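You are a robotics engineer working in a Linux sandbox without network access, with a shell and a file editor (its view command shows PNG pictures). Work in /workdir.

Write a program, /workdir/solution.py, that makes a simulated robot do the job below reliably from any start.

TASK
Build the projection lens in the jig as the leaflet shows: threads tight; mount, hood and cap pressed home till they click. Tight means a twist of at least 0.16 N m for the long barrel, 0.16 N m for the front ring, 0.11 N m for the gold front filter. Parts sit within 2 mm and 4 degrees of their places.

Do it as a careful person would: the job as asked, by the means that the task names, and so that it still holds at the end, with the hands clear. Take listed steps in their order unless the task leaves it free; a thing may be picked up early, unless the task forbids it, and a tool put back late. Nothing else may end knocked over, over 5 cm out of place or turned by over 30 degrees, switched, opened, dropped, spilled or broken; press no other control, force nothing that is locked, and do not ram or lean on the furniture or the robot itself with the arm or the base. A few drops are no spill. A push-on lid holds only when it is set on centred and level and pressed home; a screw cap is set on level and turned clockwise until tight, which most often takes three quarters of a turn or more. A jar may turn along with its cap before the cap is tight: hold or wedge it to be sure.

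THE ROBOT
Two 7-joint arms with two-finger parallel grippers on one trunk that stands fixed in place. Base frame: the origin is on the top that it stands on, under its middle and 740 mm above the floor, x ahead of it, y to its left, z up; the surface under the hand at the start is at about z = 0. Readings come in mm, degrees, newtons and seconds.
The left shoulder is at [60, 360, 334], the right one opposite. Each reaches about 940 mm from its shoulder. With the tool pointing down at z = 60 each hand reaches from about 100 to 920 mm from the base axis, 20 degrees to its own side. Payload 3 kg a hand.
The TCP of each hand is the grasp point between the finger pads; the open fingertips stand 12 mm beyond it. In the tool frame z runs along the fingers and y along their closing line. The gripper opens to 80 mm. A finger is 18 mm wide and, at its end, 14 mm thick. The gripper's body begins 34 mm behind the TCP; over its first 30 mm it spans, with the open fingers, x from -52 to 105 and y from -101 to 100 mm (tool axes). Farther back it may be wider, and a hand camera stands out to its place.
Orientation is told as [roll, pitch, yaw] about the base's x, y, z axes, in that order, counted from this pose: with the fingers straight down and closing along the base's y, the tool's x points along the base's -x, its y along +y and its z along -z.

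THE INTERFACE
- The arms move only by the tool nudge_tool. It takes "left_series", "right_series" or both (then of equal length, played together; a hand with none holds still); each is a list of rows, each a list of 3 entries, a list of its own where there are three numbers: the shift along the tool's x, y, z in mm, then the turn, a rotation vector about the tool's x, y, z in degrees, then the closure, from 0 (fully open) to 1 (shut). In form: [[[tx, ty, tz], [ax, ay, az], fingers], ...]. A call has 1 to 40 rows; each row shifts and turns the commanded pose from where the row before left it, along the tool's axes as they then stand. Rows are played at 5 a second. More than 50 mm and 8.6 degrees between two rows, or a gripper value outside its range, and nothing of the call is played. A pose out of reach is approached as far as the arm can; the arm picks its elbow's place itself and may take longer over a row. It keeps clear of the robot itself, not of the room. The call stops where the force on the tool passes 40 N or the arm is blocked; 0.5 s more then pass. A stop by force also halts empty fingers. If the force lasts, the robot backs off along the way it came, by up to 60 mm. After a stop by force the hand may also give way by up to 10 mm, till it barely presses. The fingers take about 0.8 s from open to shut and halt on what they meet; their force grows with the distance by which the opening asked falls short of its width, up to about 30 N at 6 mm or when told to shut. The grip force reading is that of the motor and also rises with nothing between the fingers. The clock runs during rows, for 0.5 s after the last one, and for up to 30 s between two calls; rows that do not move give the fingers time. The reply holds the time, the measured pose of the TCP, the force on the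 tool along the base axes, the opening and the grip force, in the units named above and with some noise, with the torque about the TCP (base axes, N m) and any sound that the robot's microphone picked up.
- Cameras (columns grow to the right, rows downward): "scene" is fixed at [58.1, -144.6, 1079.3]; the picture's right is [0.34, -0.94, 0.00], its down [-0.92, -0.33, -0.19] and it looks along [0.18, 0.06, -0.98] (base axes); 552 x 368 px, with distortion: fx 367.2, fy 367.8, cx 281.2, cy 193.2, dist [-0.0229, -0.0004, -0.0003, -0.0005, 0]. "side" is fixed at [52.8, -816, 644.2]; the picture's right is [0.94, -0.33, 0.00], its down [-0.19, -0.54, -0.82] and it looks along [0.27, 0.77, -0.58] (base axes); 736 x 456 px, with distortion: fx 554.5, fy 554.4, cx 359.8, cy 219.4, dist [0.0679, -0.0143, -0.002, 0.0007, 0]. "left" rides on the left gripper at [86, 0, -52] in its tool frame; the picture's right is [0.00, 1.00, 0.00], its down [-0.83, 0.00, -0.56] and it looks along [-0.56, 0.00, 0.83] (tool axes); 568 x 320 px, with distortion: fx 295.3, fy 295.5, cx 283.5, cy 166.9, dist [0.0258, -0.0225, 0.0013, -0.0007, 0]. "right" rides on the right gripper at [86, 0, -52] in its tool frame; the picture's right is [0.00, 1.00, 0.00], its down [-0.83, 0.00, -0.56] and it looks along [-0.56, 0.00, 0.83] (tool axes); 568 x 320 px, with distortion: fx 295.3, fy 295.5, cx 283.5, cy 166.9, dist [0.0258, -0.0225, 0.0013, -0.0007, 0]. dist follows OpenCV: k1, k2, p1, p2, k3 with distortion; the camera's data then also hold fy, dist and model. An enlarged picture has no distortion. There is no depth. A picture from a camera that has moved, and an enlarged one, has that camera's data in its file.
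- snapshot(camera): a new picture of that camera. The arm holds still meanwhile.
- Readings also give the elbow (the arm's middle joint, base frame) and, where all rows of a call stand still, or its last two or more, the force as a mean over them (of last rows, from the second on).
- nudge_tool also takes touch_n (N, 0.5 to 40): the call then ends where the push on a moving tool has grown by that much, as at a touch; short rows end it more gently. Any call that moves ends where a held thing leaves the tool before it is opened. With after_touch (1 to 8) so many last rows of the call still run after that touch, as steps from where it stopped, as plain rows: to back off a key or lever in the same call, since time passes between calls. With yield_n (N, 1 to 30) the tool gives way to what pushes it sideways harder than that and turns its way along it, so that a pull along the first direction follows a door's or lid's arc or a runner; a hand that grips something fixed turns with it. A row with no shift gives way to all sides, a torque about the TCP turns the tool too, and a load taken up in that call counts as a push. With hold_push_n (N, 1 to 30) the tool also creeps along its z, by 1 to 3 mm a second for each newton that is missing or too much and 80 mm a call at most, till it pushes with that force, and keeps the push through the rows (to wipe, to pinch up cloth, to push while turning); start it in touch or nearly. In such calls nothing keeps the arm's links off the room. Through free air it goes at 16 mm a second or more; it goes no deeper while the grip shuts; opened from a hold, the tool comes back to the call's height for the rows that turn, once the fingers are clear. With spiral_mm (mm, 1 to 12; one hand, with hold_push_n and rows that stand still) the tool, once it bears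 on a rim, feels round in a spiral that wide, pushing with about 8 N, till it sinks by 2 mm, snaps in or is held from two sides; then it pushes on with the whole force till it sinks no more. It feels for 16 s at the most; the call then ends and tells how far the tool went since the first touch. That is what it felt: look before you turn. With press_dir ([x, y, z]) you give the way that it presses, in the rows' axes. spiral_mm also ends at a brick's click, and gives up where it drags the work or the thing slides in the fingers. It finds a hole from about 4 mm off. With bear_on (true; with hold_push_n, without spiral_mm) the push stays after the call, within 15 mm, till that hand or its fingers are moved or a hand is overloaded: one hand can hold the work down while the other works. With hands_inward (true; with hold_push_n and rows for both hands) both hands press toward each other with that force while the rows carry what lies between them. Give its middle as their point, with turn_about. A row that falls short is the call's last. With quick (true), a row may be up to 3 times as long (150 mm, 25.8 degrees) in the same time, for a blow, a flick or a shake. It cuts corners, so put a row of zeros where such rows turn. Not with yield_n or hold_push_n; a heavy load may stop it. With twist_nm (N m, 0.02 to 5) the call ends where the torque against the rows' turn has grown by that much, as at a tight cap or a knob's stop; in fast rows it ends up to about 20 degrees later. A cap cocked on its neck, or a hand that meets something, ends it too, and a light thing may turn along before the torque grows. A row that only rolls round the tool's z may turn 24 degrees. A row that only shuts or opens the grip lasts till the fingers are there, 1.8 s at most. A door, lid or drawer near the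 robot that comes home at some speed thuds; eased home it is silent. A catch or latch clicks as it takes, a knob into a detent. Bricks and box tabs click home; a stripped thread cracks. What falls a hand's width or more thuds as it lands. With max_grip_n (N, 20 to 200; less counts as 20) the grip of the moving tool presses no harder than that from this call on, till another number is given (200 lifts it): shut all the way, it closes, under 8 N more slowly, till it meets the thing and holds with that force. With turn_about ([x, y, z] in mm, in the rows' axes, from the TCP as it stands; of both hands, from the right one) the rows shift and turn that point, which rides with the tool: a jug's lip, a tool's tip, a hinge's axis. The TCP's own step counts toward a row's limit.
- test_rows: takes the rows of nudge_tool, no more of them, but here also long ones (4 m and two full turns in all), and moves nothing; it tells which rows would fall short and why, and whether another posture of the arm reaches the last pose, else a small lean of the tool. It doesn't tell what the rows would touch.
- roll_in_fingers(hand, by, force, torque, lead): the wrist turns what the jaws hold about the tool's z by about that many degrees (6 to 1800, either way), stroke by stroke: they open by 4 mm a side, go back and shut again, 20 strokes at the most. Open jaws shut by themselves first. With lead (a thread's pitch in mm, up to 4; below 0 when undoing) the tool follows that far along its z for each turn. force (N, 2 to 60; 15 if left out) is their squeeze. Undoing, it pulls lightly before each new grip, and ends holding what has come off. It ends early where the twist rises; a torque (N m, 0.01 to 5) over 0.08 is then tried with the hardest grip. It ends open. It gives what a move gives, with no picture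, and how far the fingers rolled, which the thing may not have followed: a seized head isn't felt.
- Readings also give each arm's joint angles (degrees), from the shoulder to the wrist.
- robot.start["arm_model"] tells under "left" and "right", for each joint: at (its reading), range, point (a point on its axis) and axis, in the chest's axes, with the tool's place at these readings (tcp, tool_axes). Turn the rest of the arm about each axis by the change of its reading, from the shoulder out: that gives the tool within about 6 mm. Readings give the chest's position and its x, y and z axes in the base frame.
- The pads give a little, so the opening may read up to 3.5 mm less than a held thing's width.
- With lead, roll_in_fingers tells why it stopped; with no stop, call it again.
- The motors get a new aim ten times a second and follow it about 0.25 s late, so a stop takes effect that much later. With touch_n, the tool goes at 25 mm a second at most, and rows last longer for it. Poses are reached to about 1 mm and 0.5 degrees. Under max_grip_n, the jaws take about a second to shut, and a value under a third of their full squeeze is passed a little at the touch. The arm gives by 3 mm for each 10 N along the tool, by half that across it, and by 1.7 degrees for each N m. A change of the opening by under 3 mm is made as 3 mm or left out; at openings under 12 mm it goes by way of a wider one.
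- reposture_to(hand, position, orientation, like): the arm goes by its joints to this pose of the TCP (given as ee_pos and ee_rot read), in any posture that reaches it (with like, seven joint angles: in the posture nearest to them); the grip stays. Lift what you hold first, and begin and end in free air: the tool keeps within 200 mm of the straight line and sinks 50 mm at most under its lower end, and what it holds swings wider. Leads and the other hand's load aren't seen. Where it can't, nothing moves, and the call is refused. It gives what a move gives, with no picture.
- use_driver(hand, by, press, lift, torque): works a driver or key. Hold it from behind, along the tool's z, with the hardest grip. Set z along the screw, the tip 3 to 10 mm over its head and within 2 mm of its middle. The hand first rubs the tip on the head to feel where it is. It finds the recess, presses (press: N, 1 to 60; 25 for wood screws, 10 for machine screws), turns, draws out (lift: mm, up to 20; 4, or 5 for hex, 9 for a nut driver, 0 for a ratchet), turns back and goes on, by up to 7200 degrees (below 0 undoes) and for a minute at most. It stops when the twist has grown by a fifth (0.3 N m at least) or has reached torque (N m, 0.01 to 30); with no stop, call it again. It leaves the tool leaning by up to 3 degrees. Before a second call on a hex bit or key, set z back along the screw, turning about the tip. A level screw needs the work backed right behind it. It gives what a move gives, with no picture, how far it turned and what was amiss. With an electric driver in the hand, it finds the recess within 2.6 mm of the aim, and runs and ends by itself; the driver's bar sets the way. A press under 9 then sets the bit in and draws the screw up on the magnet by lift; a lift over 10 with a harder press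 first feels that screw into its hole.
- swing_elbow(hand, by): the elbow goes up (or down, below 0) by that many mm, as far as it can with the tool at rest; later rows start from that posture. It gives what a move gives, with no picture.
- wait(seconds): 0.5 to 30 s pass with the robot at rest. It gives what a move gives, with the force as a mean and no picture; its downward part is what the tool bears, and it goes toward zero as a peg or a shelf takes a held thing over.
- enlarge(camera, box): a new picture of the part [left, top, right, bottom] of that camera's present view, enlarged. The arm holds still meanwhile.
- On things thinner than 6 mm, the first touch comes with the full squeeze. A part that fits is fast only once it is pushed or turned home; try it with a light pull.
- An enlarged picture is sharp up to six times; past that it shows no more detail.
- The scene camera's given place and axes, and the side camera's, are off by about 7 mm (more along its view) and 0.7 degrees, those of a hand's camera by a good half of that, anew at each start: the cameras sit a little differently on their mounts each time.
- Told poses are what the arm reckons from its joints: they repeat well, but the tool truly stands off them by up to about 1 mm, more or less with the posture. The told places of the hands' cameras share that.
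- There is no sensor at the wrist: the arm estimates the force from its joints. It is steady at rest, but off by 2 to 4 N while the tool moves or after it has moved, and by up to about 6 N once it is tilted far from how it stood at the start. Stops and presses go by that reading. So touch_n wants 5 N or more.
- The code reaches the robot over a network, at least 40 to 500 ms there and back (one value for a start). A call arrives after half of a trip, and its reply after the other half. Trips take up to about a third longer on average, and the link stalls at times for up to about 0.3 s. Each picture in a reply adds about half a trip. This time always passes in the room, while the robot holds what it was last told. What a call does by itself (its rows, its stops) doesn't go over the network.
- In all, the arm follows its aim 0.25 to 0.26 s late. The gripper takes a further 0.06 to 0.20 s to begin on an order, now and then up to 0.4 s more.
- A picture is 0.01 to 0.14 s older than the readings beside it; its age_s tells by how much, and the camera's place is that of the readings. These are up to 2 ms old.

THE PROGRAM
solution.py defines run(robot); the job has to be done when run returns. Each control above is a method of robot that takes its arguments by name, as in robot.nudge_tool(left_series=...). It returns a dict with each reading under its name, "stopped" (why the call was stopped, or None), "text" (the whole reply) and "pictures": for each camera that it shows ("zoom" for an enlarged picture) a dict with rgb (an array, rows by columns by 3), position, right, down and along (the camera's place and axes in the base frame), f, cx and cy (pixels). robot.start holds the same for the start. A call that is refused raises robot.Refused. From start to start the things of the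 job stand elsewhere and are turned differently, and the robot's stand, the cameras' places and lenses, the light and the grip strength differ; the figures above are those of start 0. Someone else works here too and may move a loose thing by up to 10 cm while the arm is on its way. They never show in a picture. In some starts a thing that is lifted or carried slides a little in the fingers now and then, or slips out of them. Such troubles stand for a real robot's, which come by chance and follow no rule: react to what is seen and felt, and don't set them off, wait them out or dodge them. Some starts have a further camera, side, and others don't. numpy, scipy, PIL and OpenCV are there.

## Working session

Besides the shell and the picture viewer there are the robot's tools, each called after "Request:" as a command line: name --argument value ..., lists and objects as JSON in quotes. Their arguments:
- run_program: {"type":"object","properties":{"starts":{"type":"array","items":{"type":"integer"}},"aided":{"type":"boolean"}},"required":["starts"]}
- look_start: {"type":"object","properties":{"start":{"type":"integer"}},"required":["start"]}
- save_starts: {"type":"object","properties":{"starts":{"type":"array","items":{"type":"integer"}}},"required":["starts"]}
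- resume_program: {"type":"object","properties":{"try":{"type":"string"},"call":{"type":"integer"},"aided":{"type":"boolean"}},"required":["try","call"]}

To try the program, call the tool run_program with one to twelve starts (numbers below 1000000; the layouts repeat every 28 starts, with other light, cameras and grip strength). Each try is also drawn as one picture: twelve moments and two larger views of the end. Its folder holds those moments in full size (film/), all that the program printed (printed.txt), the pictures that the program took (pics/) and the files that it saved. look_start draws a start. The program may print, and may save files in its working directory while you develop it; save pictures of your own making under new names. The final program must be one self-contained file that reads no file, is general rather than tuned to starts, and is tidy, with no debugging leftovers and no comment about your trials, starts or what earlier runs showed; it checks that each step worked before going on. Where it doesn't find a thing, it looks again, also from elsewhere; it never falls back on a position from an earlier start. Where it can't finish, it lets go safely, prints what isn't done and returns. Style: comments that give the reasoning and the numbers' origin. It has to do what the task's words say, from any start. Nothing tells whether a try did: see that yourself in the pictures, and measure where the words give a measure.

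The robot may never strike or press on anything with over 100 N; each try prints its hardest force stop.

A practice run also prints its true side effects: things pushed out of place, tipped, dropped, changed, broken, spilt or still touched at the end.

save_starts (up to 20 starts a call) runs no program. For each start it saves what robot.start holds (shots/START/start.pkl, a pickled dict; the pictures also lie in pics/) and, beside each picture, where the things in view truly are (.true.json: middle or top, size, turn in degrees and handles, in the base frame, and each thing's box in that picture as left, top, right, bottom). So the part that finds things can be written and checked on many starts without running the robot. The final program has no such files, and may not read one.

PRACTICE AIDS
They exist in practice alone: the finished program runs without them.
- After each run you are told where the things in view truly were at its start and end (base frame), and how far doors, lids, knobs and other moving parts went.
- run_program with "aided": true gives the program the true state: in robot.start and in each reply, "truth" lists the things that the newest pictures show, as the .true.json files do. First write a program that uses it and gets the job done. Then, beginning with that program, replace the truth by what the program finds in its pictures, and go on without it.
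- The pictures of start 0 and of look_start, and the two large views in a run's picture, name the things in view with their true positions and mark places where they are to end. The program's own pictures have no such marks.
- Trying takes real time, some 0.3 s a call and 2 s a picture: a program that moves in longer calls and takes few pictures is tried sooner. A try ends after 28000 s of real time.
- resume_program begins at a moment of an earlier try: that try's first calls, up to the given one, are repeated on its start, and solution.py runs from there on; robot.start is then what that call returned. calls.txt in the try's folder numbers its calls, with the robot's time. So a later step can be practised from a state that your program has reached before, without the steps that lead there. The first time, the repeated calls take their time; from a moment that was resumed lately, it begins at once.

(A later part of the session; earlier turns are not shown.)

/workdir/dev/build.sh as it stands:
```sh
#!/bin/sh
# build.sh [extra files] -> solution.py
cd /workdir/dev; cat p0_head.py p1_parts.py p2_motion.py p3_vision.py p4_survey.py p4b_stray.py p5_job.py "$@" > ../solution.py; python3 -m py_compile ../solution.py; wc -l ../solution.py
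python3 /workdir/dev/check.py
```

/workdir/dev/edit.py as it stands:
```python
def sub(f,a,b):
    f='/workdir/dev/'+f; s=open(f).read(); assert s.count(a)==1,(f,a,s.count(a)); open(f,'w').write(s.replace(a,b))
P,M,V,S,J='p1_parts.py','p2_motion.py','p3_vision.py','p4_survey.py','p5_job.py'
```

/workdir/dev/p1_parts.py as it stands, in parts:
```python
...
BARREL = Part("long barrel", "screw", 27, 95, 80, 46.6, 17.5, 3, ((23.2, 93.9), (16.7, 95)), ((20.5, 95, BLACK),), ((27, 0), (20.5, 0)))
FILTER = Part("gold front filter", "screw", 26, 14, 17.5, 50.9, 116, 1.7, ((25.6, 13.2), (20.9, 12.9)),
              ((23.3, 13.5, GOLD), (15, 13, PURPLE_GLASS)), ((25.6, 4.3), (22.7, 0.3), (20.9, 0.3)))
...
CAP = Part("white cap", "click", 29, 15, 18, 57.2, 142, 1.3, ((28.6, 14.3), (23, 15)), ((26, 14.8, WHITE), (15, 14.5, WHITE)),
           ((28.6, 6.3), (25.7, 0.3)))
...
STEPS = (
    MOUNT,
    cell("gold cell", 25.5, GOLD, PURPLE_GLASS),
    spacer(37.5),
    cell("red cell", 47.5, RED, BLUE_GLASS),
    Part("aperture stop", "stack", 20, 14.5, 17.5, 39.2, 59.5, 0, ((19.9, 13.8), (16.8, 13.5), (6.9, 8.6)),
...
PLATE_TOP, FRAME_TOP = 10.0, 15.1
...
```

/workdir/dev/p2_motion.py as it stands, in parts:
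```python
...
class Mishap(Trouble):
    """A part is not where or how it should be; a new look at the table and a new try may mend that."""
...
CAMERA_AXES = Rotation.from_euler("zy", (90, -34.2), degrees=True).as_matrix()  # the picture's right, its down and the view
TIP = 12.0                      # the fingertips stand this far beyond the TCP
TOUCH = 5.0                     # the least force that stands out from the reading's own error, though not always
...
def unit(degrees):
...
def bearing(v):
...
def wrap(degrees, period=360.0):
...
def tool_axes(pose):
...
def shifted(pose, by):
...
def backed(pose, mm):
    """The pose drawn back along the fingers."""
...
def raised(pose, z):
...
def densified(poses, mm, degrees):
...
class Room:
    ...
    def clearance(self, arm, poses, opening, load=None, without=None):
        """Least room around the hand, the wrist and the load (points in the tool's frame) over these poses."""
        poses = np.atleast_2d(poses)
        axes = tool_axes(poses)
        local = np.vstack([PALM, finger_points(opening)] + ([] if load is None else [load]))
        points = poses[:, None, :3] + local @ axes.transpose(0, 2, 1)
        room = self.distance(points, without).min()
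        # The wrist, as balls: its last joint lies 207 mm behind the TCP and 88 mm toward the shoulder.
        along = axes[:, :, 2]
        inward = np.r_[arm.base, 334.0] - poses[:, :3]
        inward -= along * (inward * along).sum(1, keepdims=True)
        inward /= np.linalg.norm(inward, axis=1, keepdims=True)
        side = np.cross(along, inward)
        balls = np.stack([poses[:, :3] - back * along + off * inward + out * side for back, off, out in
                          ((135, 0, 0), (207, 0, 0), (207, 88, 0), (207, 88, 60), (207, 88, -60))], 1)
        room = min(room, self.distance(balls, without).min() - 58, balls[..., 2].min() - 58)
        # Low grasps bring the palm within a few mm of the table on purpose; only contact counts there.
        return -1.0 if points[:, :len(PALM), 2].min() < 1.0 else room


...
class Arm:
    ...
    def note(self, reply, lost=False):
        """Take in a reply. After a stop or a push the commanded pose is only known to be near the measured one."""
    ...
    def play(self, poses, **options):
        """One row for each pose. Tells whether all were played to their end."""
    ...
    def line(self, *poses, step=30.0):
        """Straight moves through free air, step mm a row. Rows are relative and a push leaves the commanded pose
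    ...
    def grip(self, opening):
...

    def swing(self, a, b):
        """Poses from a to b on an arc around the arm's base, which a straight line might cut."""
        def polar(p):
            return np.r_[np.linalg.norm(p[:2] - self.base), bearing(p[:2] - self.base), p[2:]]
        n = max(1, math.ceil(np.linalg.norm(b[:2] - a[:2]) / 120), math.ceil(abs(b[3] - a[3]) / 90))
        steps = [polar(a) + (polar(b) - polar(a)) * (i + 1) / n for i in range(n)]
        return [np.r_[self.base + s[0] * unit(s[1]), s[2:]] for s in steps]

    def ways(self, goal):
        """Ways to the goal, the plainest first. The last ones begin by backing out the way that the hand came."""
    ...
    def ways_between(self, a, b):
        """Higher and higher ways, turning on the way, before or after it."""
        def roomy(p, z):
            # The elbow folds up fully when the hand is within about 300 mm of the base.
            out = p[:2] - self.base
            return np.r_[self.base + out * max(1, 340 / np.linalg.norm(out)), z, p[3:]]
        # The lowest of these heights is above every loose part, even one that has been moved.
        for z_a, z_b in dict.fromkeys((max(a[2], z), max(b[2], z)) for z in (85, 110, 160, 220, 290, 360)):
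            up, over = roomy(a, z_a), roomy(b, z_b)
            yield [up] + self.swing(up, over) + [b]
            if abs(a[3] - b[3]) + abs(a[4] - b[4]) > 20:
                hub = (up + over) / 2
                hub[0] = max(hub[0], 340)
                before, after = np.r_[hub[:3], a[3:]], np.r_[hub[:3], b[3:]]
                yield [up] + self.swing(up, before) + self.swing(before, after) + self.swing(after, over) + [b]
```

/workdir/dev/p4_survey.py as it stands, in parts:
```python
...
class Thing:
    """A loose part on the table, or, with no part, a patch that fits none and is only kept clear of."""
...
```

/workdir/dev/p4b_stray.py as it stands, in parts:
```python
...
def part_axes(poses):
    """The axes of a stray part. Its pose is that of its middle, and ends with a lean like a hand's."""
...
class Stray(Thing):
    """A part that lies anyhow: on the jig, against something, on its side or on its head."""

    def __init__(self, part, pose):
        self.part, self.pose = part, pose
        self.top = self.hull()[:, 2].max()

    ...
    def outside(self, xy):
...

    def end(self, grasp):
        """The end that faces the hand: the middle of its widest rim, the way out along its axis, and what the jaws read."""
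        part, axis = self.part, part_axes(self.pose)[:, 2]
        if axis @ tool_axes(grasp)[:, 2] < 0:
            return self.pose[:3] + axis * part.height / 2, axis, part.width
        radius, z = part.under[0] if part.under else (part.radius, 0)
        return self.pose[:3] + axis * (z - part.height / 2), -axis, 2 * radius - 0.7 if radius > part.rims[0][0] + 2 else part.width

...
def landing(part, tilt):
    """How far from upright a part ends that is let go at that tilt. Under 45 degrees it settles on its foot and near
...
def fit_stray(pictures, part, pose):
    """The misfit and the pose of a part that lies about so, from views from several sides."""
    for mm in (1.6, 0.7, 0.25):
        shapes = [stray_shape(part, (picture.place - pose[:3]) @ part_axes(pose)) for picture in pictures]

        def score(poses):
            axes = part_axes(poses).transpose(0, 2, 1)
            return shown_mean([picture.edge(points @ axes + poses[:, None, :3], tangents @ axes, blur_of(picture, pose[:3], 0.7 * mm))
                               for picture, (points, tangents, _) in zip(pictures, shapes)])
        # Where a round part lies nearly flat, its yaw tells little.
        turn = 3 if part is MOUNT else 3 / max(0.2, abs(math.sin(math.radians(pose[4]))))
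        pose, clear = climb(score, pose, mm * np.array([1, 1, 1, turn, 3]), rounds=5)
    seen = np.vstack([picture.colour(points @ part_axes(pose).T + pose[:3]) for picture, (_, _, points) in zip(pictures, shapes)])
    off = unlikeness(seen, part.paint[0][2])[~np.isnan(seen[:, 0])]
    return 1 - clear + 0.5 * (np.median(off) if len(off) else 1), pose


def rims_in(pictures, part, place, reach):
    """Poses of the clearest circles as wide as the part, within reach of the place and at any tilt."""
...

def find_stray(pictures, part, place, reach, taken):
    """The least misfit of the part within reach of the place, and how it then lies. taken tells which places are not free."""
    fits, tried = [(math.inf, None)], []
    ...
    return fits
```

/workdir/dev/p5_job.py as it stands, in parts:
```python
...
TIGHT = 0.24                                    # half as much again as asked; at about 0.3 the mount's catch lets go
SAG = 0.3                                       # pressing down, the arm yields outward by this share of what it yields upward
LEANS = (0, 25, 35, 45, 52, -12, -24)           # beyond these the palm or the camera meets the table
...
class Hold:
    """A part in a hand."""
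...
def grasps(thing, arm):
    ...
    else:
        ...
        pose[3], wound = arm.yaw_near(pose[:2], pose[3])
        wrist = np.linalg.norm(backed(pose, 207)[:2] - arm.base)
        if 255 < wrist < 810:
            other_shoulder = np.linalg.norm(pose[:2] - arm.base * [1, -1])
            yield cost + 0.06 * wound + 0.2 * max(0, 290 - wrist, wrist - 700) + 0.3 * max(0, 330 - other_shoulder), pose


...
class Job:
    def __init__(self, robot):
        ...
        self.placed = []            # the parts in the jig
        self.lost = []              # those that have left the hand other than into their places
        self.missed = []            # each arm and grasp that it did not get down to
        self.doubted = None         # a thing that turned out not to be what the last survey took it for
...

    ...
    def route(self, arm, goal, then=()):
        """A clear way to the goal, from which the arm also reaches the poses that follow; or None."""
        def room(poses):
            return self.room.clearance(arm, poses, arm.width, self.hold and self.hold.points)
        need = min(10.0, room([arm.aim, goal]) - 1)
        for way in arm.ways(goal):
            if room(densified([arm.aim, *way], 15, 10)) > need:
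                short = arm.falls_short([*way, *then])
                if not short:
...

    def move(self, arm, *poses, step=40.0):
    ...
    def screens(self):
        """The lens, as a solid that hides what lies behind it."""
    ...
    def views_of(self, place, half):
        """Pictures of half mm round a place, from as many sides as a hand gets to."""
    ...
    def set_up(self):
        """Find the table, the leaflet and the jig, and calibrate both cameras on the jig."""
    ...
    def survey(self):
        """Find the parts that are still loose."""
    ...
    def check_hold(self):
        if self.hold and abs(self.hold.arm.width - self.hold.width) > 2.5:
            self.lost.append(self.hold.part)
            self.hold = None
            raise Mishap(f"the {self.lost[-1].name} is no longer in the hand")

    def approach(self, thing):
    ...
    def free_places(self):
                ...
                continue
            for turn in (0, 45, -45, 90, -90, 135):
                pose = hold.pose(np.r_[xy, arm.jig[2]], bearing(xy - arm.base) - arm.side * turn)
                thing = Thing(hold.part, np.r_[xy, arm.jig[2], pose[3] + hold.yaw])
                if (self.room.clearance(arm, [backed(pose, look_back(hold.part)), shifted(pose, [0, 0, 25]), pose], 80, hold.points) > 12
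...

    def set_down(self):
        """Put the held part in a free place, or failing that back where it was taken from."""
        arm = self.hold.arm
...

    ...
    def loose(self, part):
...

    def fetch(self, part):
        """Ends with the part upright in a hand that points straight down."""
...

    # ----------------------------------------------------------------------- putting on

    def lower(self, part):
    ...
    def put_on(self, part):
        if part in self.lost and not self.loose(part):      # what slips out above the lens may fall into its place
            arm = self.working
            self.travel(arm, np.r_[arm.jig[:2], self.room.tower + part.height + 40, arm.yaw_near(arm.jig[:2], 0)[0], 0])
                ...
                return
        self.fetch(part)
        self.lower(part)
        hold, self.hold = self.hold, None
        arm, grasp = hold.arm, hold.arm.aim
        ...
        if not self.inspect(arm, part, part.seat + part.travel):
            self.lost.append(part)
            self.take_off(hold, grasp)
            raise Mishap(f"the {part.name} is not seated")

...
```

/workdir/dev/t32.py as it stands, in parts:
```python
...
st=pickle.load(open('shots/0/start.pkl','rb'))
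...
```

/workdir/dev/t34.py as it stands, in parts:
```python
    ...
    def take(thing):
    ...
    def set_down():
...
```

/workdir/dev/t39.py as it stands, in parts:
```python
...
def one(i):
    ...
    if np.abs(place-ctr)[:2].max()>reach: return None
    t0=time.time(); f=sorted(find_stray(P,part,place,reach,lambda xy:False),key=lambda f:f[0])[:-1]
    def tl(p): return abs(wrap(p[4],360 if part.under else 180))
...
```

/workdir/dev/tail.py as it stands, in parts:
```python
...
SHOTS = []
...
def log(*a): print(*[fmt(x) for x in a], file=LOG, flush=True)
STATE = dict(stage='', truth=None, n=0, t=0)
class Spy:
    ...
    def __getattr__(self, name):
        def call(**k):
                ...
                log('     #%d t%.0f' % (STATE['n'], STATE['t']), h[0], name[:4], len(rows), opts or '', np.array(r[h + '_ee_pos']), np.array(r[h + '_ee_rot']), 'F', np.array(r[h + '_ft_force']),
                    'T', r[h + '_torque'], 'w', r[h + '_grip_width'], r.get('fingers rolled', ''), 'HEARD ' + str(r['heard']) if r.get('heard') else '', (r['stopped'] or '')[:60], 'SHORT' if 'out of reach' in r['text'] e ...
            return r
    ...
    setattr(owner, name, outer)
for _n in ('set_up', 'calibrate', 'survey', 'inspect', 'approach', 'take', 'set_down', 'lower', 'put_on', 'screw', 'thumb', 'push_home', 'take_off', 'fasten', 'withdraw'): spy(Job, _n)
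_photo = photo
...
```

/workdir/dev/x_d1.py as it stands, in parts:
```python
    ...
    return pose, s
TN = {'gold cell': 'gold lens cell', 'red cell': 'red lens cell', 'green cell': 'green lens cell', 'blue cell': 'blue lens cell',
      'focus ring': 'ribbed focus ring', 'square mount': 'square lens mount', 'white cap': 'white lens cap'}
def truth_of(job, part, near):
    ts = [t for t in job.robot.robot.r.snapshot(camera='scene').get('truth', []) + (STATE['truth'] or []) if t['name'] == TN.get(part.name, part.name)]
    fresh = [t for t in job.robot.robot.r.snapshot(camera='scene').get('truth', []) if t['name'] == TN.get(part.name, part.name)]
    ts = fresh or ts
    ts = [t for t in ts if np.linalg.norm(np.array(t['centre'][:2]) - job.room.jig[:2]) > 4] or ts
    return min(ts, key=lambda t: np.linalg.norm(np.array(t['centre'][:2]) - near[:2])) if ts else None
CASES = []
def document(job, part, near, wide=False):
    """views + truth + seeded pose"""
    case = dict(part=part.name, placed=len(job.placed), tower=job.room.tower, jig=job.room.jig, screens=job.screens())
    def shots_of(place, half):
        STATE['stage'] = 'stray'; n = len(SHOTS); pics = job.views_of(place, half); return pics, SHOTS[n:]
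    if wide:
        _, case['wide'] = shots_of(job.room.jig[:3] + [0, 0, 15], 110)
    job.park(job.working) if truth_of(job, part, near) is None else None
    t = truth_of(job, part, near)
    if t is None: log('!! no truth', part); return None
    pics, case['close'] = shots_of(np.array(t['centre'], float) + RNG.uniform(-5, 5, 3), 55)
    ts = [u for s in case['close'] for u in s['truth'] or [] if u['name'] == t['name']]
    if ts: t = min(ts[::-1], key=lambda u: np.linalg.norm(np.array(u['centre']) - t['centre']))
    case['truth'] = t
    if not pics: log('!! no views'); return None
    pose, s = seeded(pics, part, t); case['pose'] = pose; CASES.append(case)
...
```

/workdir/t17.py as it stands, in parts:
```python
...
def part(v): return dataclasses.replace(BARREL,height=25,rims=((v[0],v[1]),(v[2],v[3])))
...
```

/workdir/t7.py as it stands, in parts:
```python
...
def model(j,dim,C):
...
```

```bash
cd /workdir; python3 - <<'E'
exec(open('dev/edit.py').read())
# ---- the wrist
sub(M,'''    def swing(self, a, b):''','''    def overbend(self, poses):
        """How far, at worst, leaning fingers point outward past the line of the forearm. The wrist gets there by
        turning over, and may not find its way back. The lengths of the links are from the robot's arm model."""
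        poses = np.atleast_2d(poses)
        along = tool_axes(poses)[:, :, 2]
        out = poses[:, :2] - WRIST_BACK * along[:, :2] - self.base
        radius = np.linalg.norm(out, axis=1)
        pitch = np.arctan2((along[:, :2] * out).sum(1) / radius, -along[:, 2])
        ahead = radius - WRIST_IN * np.cos(pitch)
        under = SHOULDER_HEIGHT - poses[:, 2] + WRIST_BACK * along[:, 2] + WRIST_IN * np.sin(pitch)
        span = np.hypot(ahead, under)
        steep = np.arctan2(under, ahead) + np.arccos(np.clip((393 ** 2 + span ** 2 - 326 ** 2) / (2 * 393 * span), -1, 1))
        return np.max(np.degrees(steep + pitch) - 78, where=abs(poses[:, 4]) > 5, initial=0)

    def unwind(self):
        """If the wrist has turned over all the same, turn it back while the hand rises."""
        joints = self.reply[self.name + "_joint angles"]
        if abs(joints[4]) > 100 and joints[5] < 20:
            self.line(raised(self.aim, max(self.aim[2], 120)))
            middle = bearing(self.aim[:2] - self.base) - 45 * self.side
            yaw = wrap(middle + np.clip(wrap(self.aim[3] - middle), -130, 130))
            place = self.base + 420 * unit(bearing(self.aim[:2] - self.base))
            self.note(self.robot.reposture_to(hand=self.name, position=[*place.tolist(), 320.0], orientation=[0, 0, float(yaw)],
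                                              like=list(self.robot.start[self.name + "_joint angles"])), lost=True)
            self.trail = []

    def swing(self, a, b):''')
sub(M,'''                yield [up] + self.swing(up, before) + self.swing(before, after) + self.swing(after, over) + [b]
''','''                yield [up] + self.swing(up, before) + self.swing(before, after) + self.swing(after, over) + [b]
            if abs(a[4]) + abs(b[4]) > 5:
                before, after = np.r_[up[:4], 0], np.r_[over[:4], 0]
                yield [up, before] + self.swing(before, after) + [over, b]
''')
sub(M,'''"""Higher and higher ways, turning on the way, before or after it."""''','''"""Higher and higher ways: turning all along, turning halfway, or with the fingers straight down meanwhile."""''')
sub(M,'''TIP = 12.0  ''','''SHOULDER_HEIGHT = 334.0
WRIST_BACK, WRIST_IN = 207.0, 88.0      # the wrist bends so far behind the TCP, and so far toward the shoulder
TIP = 12.0  ''')
sub(M,'''        # The wrist, as balls: its last joint lies 207 mm behind the TCP and 88 mm toward the shoulder.
''','''        # The wrist, as balls.
''')
sub(M,"np.r_[arm.base, 334.0]","np.r_[arm.base, SHOULDER_HEIGHT]")
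sub(M,"((135, 0, 0), (207, 0, 0), (207, 88, 0), (207, 88, 60), (207, 88, -60))], 1)","[(135, 0, 0), (WRIST_BACK, 0, 0)] + [(WRIST_BACK, WRIST_IN, out) for out in (-60, 0, 60)]], 1)")
sub(J,'''        wrist = np.linalg.norm(backed(pose, 207)[:2] - arm.base)
        if 255 < wrist < 810:
''','''        wrist = np.linalg.norm(backed(pose, WRIST_BACK)[:2] - arm.base)
        if 255 < wrist < 810:
            cost += 2 * arm.overbend(pose)
''')
sub(J,'''        need = min(10.0, room([arm.aim, goal]) - 1)
        for way in arm.ways(goal):
            if room(densified([arm.aim, *way], 15, 10)) > need:
''','''        arm.unwind()
        need, overbend = min(10.0, room([arm.aim, goal]) - 1), arm.overbend([arm.aim, goal]) + 8
        for way in arm.ways(goal):
            poses = densified([arm.aim, *way], 15, 10)
            if arm.overbend(poses) < overbend and room(poses) > need:
''')
sub(J,'''            for turn in (0, 45, -45, 90, -90, 135):
                pose = hold.pose(np.r_[xy, arm.jig[2]], bearing(xy - arm.base) - arm.side * turn)
''','''            for turn in (0, 45, -45, 90, -90, 135, 180):
                pose = hold.pose(np.r_[xy, arm.jig[2]], bearing(xy - arm.base) - arm.side * turn)
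                if arm.overbend(pose) > 0:
                    continue
''')
# ---- fallen parts
sub(J,'''        self.lost = []              # those that have left the hand other than into their places
''','''        self.slipped = None         # where a part last left the hand unasked
''')
sub(J,'''            self.lost.append(self.hold.part)
            self.hold = None
            raise Mishap(f"the {self.lost[-1].name} is no longer in the hand")
''','''            part, self.slipped, self.hold = self.hold.part, self.hold.arm.at[:2], None
            raise Mishap(f"the {part.name} is no longer in the hand")
''')
sub(J,'''        if part in self.lost and not self.loose(part):      # what slips out above the lens may fall into its place
''','''        if self.missing(part):                  # what slips out above the lens may fall into its place
''')
sub(J,'''                return
        self.fetch(part)
''','''                return
        if self.tries or self.missing(part):
            self.recover(part)
        self.fetch(part)
''')
sub(J,'''            self.lost.append(part)
            self.take_off''','''            self.take_off''')
sub(J,'''    def fetch(self, part):''','''    def missing(self, part):
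        return len(self.loose(part)) < sum(step.name == part.name for step in STEPS[len(self.placed):])

    def fetch(self, part):''')
sub(J,'''    # ----------------------------------------------------------------------- putting on
''','''    # ----------------------------------------------------------------------- picking up what has fallen

    def strays(self, part, xy, reach):
        """The ways in which the part may lie within reach of that place, each with its misfit; the best first."""
        place, reach = np.r_[xy, FRAME_TOP], reach + part.height / 2
        known = [thing for thing in self.room.things if thing.part]
        pictures = self.views_of(place, reach + part.radius)
        if len(pictures) < 2:
            return []
        return find_strays(pictures, part, place, reach, lambda xy: any(thing.outside(xy) < -8 for thing in known))

    def hiding_places(self, part):
        """Where a part may lie that the survey did not find: in a patch that fits no part, on the jig, or where it fell."""
        yield from [thing.pose[:2] for thing in self.room.things if thing.part is None]
        for middle in [self.room.jig[:2]] + [self.slipped] * (self.slipped is not None):
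            places = []
            for _, stray in self.strays(part, middle, 85):
                if len(places) < 3 and all(math.dist(stray.pose[:2], xy) > 20 for xy in places):
                    places.append(stray.pose[:2])
            yield from places

    def put_right(self, found):
        """Carry the best of these strays to a free place and turn it up, a quarter turn at a time, till it stands there."""
        for _ in range(5):
            if not found or found[0][0] > STRAY_MISFIT:
                return
            stray = found[0][1]
            self.room.things = [thing for thing in self.room.things if thing.part or stray.outside(thing.pose[:2]) > 10]
            if stray.stands():
                self.room.things.append(Thing(stray.part, np.r_[stray.pose[:2], 0, stray.pose[3]]))
                return
            self.room.things.append(stray)
            self.take(stray)
            self.set_down()
            found = self.strays(stray.part, self.room.things.pop().pose[:2], 30)        # it may topple that far

    def recover(self, part):
        """See to it that the part stands upright on the table. The survey misses one that lies on the jig or on
        its side, and takes one on its head for an upright one."""
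        for thing in self.loose(part) * (part is not BARREL):
            self.room.things.remove(thing)
            self.put_right(self.strays(part, thing.pose[:2], 8))
        if self.missing(part):
            found = []
            for xy in self.hiding_places(part):
                found = sorted(found + self.strays(part, xy, 15)[:1], key=lambda one: one[0])
                if found and found[0][0] < STRAY_MISFIT - 0.15:
                    break
            self.put_right(found)

    # ----------------------------------------------------------------------- putting on
''')
sub(J,'''SAG = 0.3 ''','''STRAY_MISFIT = 0.62                             # a part that is truly there has less; see fit_stray
SAG = 0.3 ''')
T='p4b_stray.py'
s=open('dev/'+T).read(); a=s.index('def find_stray(')
s=s[:a]+'''def find_strays(pictures, part, place, reach, taken):
    """The ways in which the part may lie within reach of the place, each with its misfit; the best first.
    taken tells whether some other thing is known to stand at a place."""
    found, tried = [], []
    # The rim that shows may be that of either end.
    ends = [(0, part.rims[0][1] - part.height / 2)] + [(180, part.height / 2 - z) for _, z in part.under[:1]]
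    for rim in rims_in(pictures, part, place, reach):
        axis = part_axes(rim)[:, 2]
        if len(tried) < 10 and all(math.dist(rim[:3], at) + 20 * math.dist(axis, way) > 12 for at, way in tried) and not taken(rim[:2]):
            tried.append((rim[:3], axis))
            found += [fit_stray(pictures, part, shifted(rim, np.r_[-out * axis, 0, flip])) for flip, out in ends]
    return [(cost, Stray(part, pose)) for cost, pose in sorted(found, key=lambda one: one[0])]
'''
open('dev/'+T,'w').write(s)
sub(T,'''    def end(self, grasp):''','''    def stands(self):
        """Whether it stands upright on the table itself."""
        return landing(self.part, self.pose[4]) < 5 and self.pose[2] < self.part.height / 2 + 3

    def end(self, grasp):''')
E
sed -i 's/f=sorted(find_stray(P,part,place,reach,lambda xy:False),key=lambda f:f\[0\])\[:-1\]/f=[(m,s.pose) for m,s in find_strays(P,part,place,reach,lambda xy:False)]/' dev/t39.py; dev/build.sh; python3 /tmp/t.py; cat dev/t34.py | head -20
```

```text
1632 ../solution.py
undefined set() set() unused ['run']
gold cell [400, 250, 8.2, 0, 180] 332 115 [400.  250.   16.8 -60.   52. ] w 39.2 -> lean -28 [395.8 257.3  22.6 -60.  -28. ] 0.4s
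gold cell [400, 250, 20, 30, 90] 160 21 [407.1 254.1  20.   30.   52. ] w 39.2 -> lean -26 [401.5 250.9  20.3  30.  -26. ] 0.2s
square mount [400, 250, 10, 30, 180] 112 105 [400. 250.  20. -60.  52.] w 53.3 -> lean -30 [395.  258.6  27.4 -60.  -30. ] 0.2s
square mount [400, 250, 24, 30, 115] 82 46 [407.8 254.5  19.8  30.   52. ] w 39.2 -> lean -32 [404.5 252.6  31.   30.  -32. ] 0.1s
white cap [400, 250, 7.5, 30, 180] 138 120 [400.  250.   16.2 -60.   52. ] w 57.2 -> lean -32 [395.7 257.5  30.5 -60.  -32. ] 0.2s
spacer ring [400, 250, 7.3, 30, 180] 178 120 [400.  250.   17.4 -60.   52. ] w 39.2 -> lean -28 [395.1 258.6  22.7 -60.  -28. ] 0.2s
focus ring [400, 250, 28, 30, 90] 158 21 [419.1 261.   28.   30.   52. ] w 55.3 -> lean -38 [400. 250.  44.  30. -38.] 0.2s
gold front filter [400, 250, 7, 0, 180] 178 120 [400.  250.   17.2 -60.   52. ] w 50.9 -> lean -30 [394.9 258.7  28.1 -60.  -30. ] 0.2s
import sys; sys.path.insert(0,'/workdir/dev')
exec(open('/workdir/dev/t32.py').read().split("if __name__")[0])
for k in sorted(L):
    job=make(k); out=[]; t=time.time()
    def take(thing):
        opts=[(c+3*max(0,14-room_for(job.room,a,thing,g)),a,g) for a in job.arms for c,g in grasps(thing,a) if room_for(job.room,a,thing,g)>2]
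        c,a,g=min(opts,key=lambda o:o[0]); a.aim=g; a.at=g[:3]; a.axes=tool_axes(g); job.room.things.remove(thing); job.hold=Hold(a,thing); out.append(f'{thing.part.name} {thing.pose[:2]} {a.name} {g[3:]}')
    def set_down():
        th,pose=next(job.free_places()); job.room.things.append(th); job.hold=None; out.append(f'-> {th.pose[:2]}')
    job.take,job.set_down=take,set_down
    job.make_room(); n=len(out); job.make_room()
    print(k,'%.1fs'%(time.time()-t),out,len(out)-n)
```

```bash
cd /workdir; python3 - <<'E'
exec(open('dev/edit.py').read())
s=open('dev/'+J).read(); a=s.index('    def strays(self'); b=s.index('    # ----------------------------------------------------------------------- putting on')
s=s[:a]+'''    def strays(self, part, xy, reach, without=None):
        """The ways in which the part may lie within reach of that place, the best first. The other parts' places are left out."""
        place, reach = np.r_[xy, FRAME_TOP], reach + part.height / 2
        known = [thing for thing in self.room.things if thing.part and thing is not without]
        pictures = self.views_of(place, reach + part.radius)
        if len(pictures) < 2:
            return []
        return find_strays(pictures, part, place, reach, lambda xy: any(thing.outside(xy) < -8 for thing in known))

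    def hiding_places(self, part):
        """Where a part may lie that the survey did not find: in a patch that fits no part, on the jig, or where it fell."""
        yield from [thing.pose[:2] for thing in self.room.things if thing.part is None]
        for middle in [self.room.jig[:2]] + [self.slipped] * (self.slipped is not None):
            places = []
            for stray in self.strays(part, middle, 85):
                if len(places) < 3 and all(math.dist(stray.pose[:2], xy) > 20 for xy in places):
                    places.append(stray.pose[:2])
            yield from places

    def put_right(self, found, thing=None):
        """Carry the best of these strays to a free place and turn it up, a quarter turn at a time, till it stands there.
        thing: what it has been taken for so far."""
        for _ in range(5):
            if not found or found[0].misfit > STRAY_MISFIT:
                return
            stray = found[0]
            self.room.things = [other for other in self.room.things
                                if other is not thing and (other.part or stray.outside(other.pose[:2]) > 10)]
            if stray.stands():
                self.room.things.append(Thing(stray.part, np.r_[stray.pose[:2], 0, stray.pose[3]]))
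                return
            self.room.things.append(stray)
            self.take(stray)
            thing = self.set_down()
            found = self.strays(stray.part, thing.pose[:2], 30, thing)      # it may topple that far

    def recover(self, part):
        """See to it that the part stands upright on the table. The survey misses one that lies on the jig or on
        its side, and takes one on its head for an upright one."""
        for thing in self.loose(part) * (part is not BARREL):
            self.put_right(self.strays(part, thing.pose[:2], 10, thing), thing)
        if self.missing(part):
            found = []
            for xy in self.hiding_places(part):
                found = sorted(found + self.strays(part, xy, 15), key=lambda stray: stray.misfit)
                if found and found[0].misfit < STRAY_MISFIT - 0.15:
                    break
            self.put_right(found)

'''+s[b:]
open('dev/'+J,'w').write(s)
sub(J,'''self.hold.width)
                return
''','''self.hold.width)
                return thing
''')
sub(J,'''or failing that back where it was taken from."""''','''or failing that back where it was taken from. Gives it as a thing."""''')
T='p4b_stray.py'
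sub(T,'''    def __init__(self, part, pose):
        self.part, self.pose = part, pose
''','''    def __init__(self, part, pose, misfit=0.0):
        self.part, self.pose, self.misfit = part, pose, misfit
''')
sub(T,'''    """The misfit and the pose of a part that lies about so, from views from several sides."""''','''    """A part that lies about so, fitted to views from several sides."""''')
sub(T,'''    return 1 - clear + 0.5 * (np.median(off) if len(off) else 1), pose
''','''    return Stray(part, pose, 1 - clear + 0.5 * (np.median(off) if len(off) else 1))
''')
sub(T,'''    return [(cost, Stray(part, pose)) for cost, pose in sorted(found, key=lambda one: one[0])]
''','''    return sorted(found, key=lambda stray: stray.misfit)
''')
sub(T,"within reach of the place, each with its misfit; the best first.","within reach of the place, the best first.")
s=open('dev/tail.py').read()
s=s.replace("'w', r[h + '_grip_width'],","'w', r[h + '_grip_width'], 'j%d,%d' % tuple(r[h + '_joint angles'][4:6]) if abs(r[h + '_joint angles'][4]) > 60 else '',")
s=s.replace("'fasten', 'withdraw')","'fasten', 'withdraw', 'recover')")
s+='''
TN = {'gold cell': 'gold lens cell', 'red cell': 'red lens cell', 'green cell': 'green lens cell', 'blue cell': 'blue lens cell',
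      'focus ring': 'ribbed focus ring', 'square mount': 'square lens mount', 'white cap': 'white lens cap'}
CASES = []
_strays = Job.strays
def strays(self, part, xy, reach, without=None):
    n = len(SHOTS); old, STATE['stage'] = STATE['stage'], 'stray'
    try: found = _strays(self, part, xy, reach, without)
    finally: STATE['stage'] = old
    ts = [u for s in SHOTS[n:][::-1] for u in s['truth'] or [] if u['name'] == TN.get(part.name, part.name)]
    t = min(ts, key=lambda u: math.dist(u['centre'][:2], xy)) if ts else None
    CASES.append(dict(part=part.name, placed=len(self.placed), jig=self.room.jig, screens=self.screens(), truth=t, shots=SHOTS[n:], reach=reach + part.height / 2,
                      known=[(k.part.name, k.pose) for k in self.room.things if k.part and k is not without]))
    pickle.dump(CASES, open('cases.pkl', 'wb'))
    b = found[0] if found else None
    log('!! LOOK r%d v%d' % (reach, len(SHOTS) - n), 'm%.2f t%d' % (b.misfit, abs(wrap(b.pose[4]))) if b else '-',
        ('| true t%d z%d err%d' % (t['tilt'], t['centre'][2], math.dist(b.pose[:3], t['centre']) if b else -1)) if t else '| ?')
    return found
Job.strays = strays
_turn_up = Hold.turn_up
def turn_up(self, tilt):
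    a = self.lean; _turn_up(self, tilt); log('!! TURN %d>%d' % (a, self.lean))
Hold.turn_up = turn_up
'''
open('dev/tail.py','w').write(s)
E
cat > dev/x_d2.py <<'E'


# ---- dropping parts to practise their recovery (development only)
def drop(self, part, RNG, high):
    self.fetch(part); hold, arm = self.hold, self.hold.arm
    for _ in range(40):
        lean = RNG.choice([0, 20, 50]) if high else RNG.uniform(95, 125) * (part is not BARREL) + 30 * (part is BARREL)
        xy = self.room.jig[:2] + RNG.uniform(45 if self.placed else 15, 70 if high else 130) * unit(RNG.uniform(0, 360))
        z = max(75, self.room.tower + 33) if high else RNG.uniform(130, 190)
        pose = np.r_[xy, z + (part.grip - 18), bearing(xy - arm.base) - arm.side * RNG.uniform(-20, 45), lean]
        way = self.room.clearance(arm, pose, 80, hold.points) > 12 and self.route(arm, pose)
        if way:
            self.move(arm, *way); self.hold = None; self.slipped = xy; arm.grip(80); arm.play([arm.aim] * 4)
            log('!! DROP', part, 'lean %d' % lean); return
    log('!! no drop pose'); self.set_down()
def rng(self): return np.random.default_rng(int(abs(self.robot.start['left_ee_pos'][0] * 10 + self.robot.start['right_ee_pos'][1] * 1000)))
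def build(self):
    RNG = rng(self); self.set_up(); self.survey()
    parts = [CAP, FILTER] + [STEPS[i] for i in RNG.choice([0, 0, 2, 4, 4, 8, 12, 12, 14, 3], 3, replace=False)]
    for part in parts:
        try: self.tries = 0; drop(self, part, RNG, False)
        except Mishap as e: log('!! drop failed', e)
        for self.tries in (1, 2, 3):
            try:
                if self.hold: self.set_down()
                self.survey(); log('!! SURVEY', 'missing' if self.missing(part) else 'found', sum(t.part is None for t in self.room.things))
                self.recover(part)
                if not self.missing(part): break
            except Mishap as e: log('!! MISHAP', e)
        log('!! END', 'missing' if self.missing(part) else 'found')
Job.build = build
E
cat > dev/st.sh <<'E'
#!/bin/sh
# st.sh RUNPREFIX : stray events
for d in runs/$1_start*; do echo "== ${d##*start}"; grep "^!!\| repo " $d/log.txt | grep -v "^!! short\|^!! take \|^!! put_on\|^!! approach\|^!! set_down\|^!! recover\|^!! lower" | sed 's/^!! //; s/.* repo .*/REPOSTURE/; s/LOOK //; s/ | true/ =/; s/SURVEY /S:/; s/TURN //; s/ lean [0-9]*//; s/is no longer in the hand/SLIP/' | cut -c1-60 | tr '\n' '|' | sed 's/|DROP /\n/g; s/^DROP //' | cut -c1-${2:-400}; echo; done
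E
chmod +x dev/st.sh; dev/build.sh tail.py x_d2.py; OMP_NUM_THREADS=1 python3 dev/t34.py | grep -v "\[\] 0"
```

```text
1780 ../solution.py
undefined set() set() unused []
5 4.1s ['focus ring [ 503. -149.] right [15.  0.]', '-> [ 374. -257.]'] 0
11 3.9s ['orange trim ring [452. -43.] right [15.  0.]', '-> [ 570. -355.]'] 0
12 3.4s ['lens hood [ 478. -151.] right [15.  0.]', '-> [ 422. -351.]'] 0
15 4.1s ['orange trim ring [435. -23.] right [15.  0.]', '-> [ 597. -415.]'] 0
16 3.9s ['aperture ring [499.  83.] left [-15.   0.]', '-> [424. 329.]'] 0
18 3.5s ['lens hood [ 502. -124.] right [15.  0.]', '-> [ 447. -313.]'] 0
19 3.7s ['lens hood [507.  -7.] right [15.  0.]', '-> [372. 120.]'] 0
21 3.4s ['lens hood [ 501. -149.] right [30.  0.]', '-> [424.   8.]'] 0
26 4.8s ['aperture stop [450.  -6.] right [0. 0.]', '-> [ 597. -286.]'] 0
```

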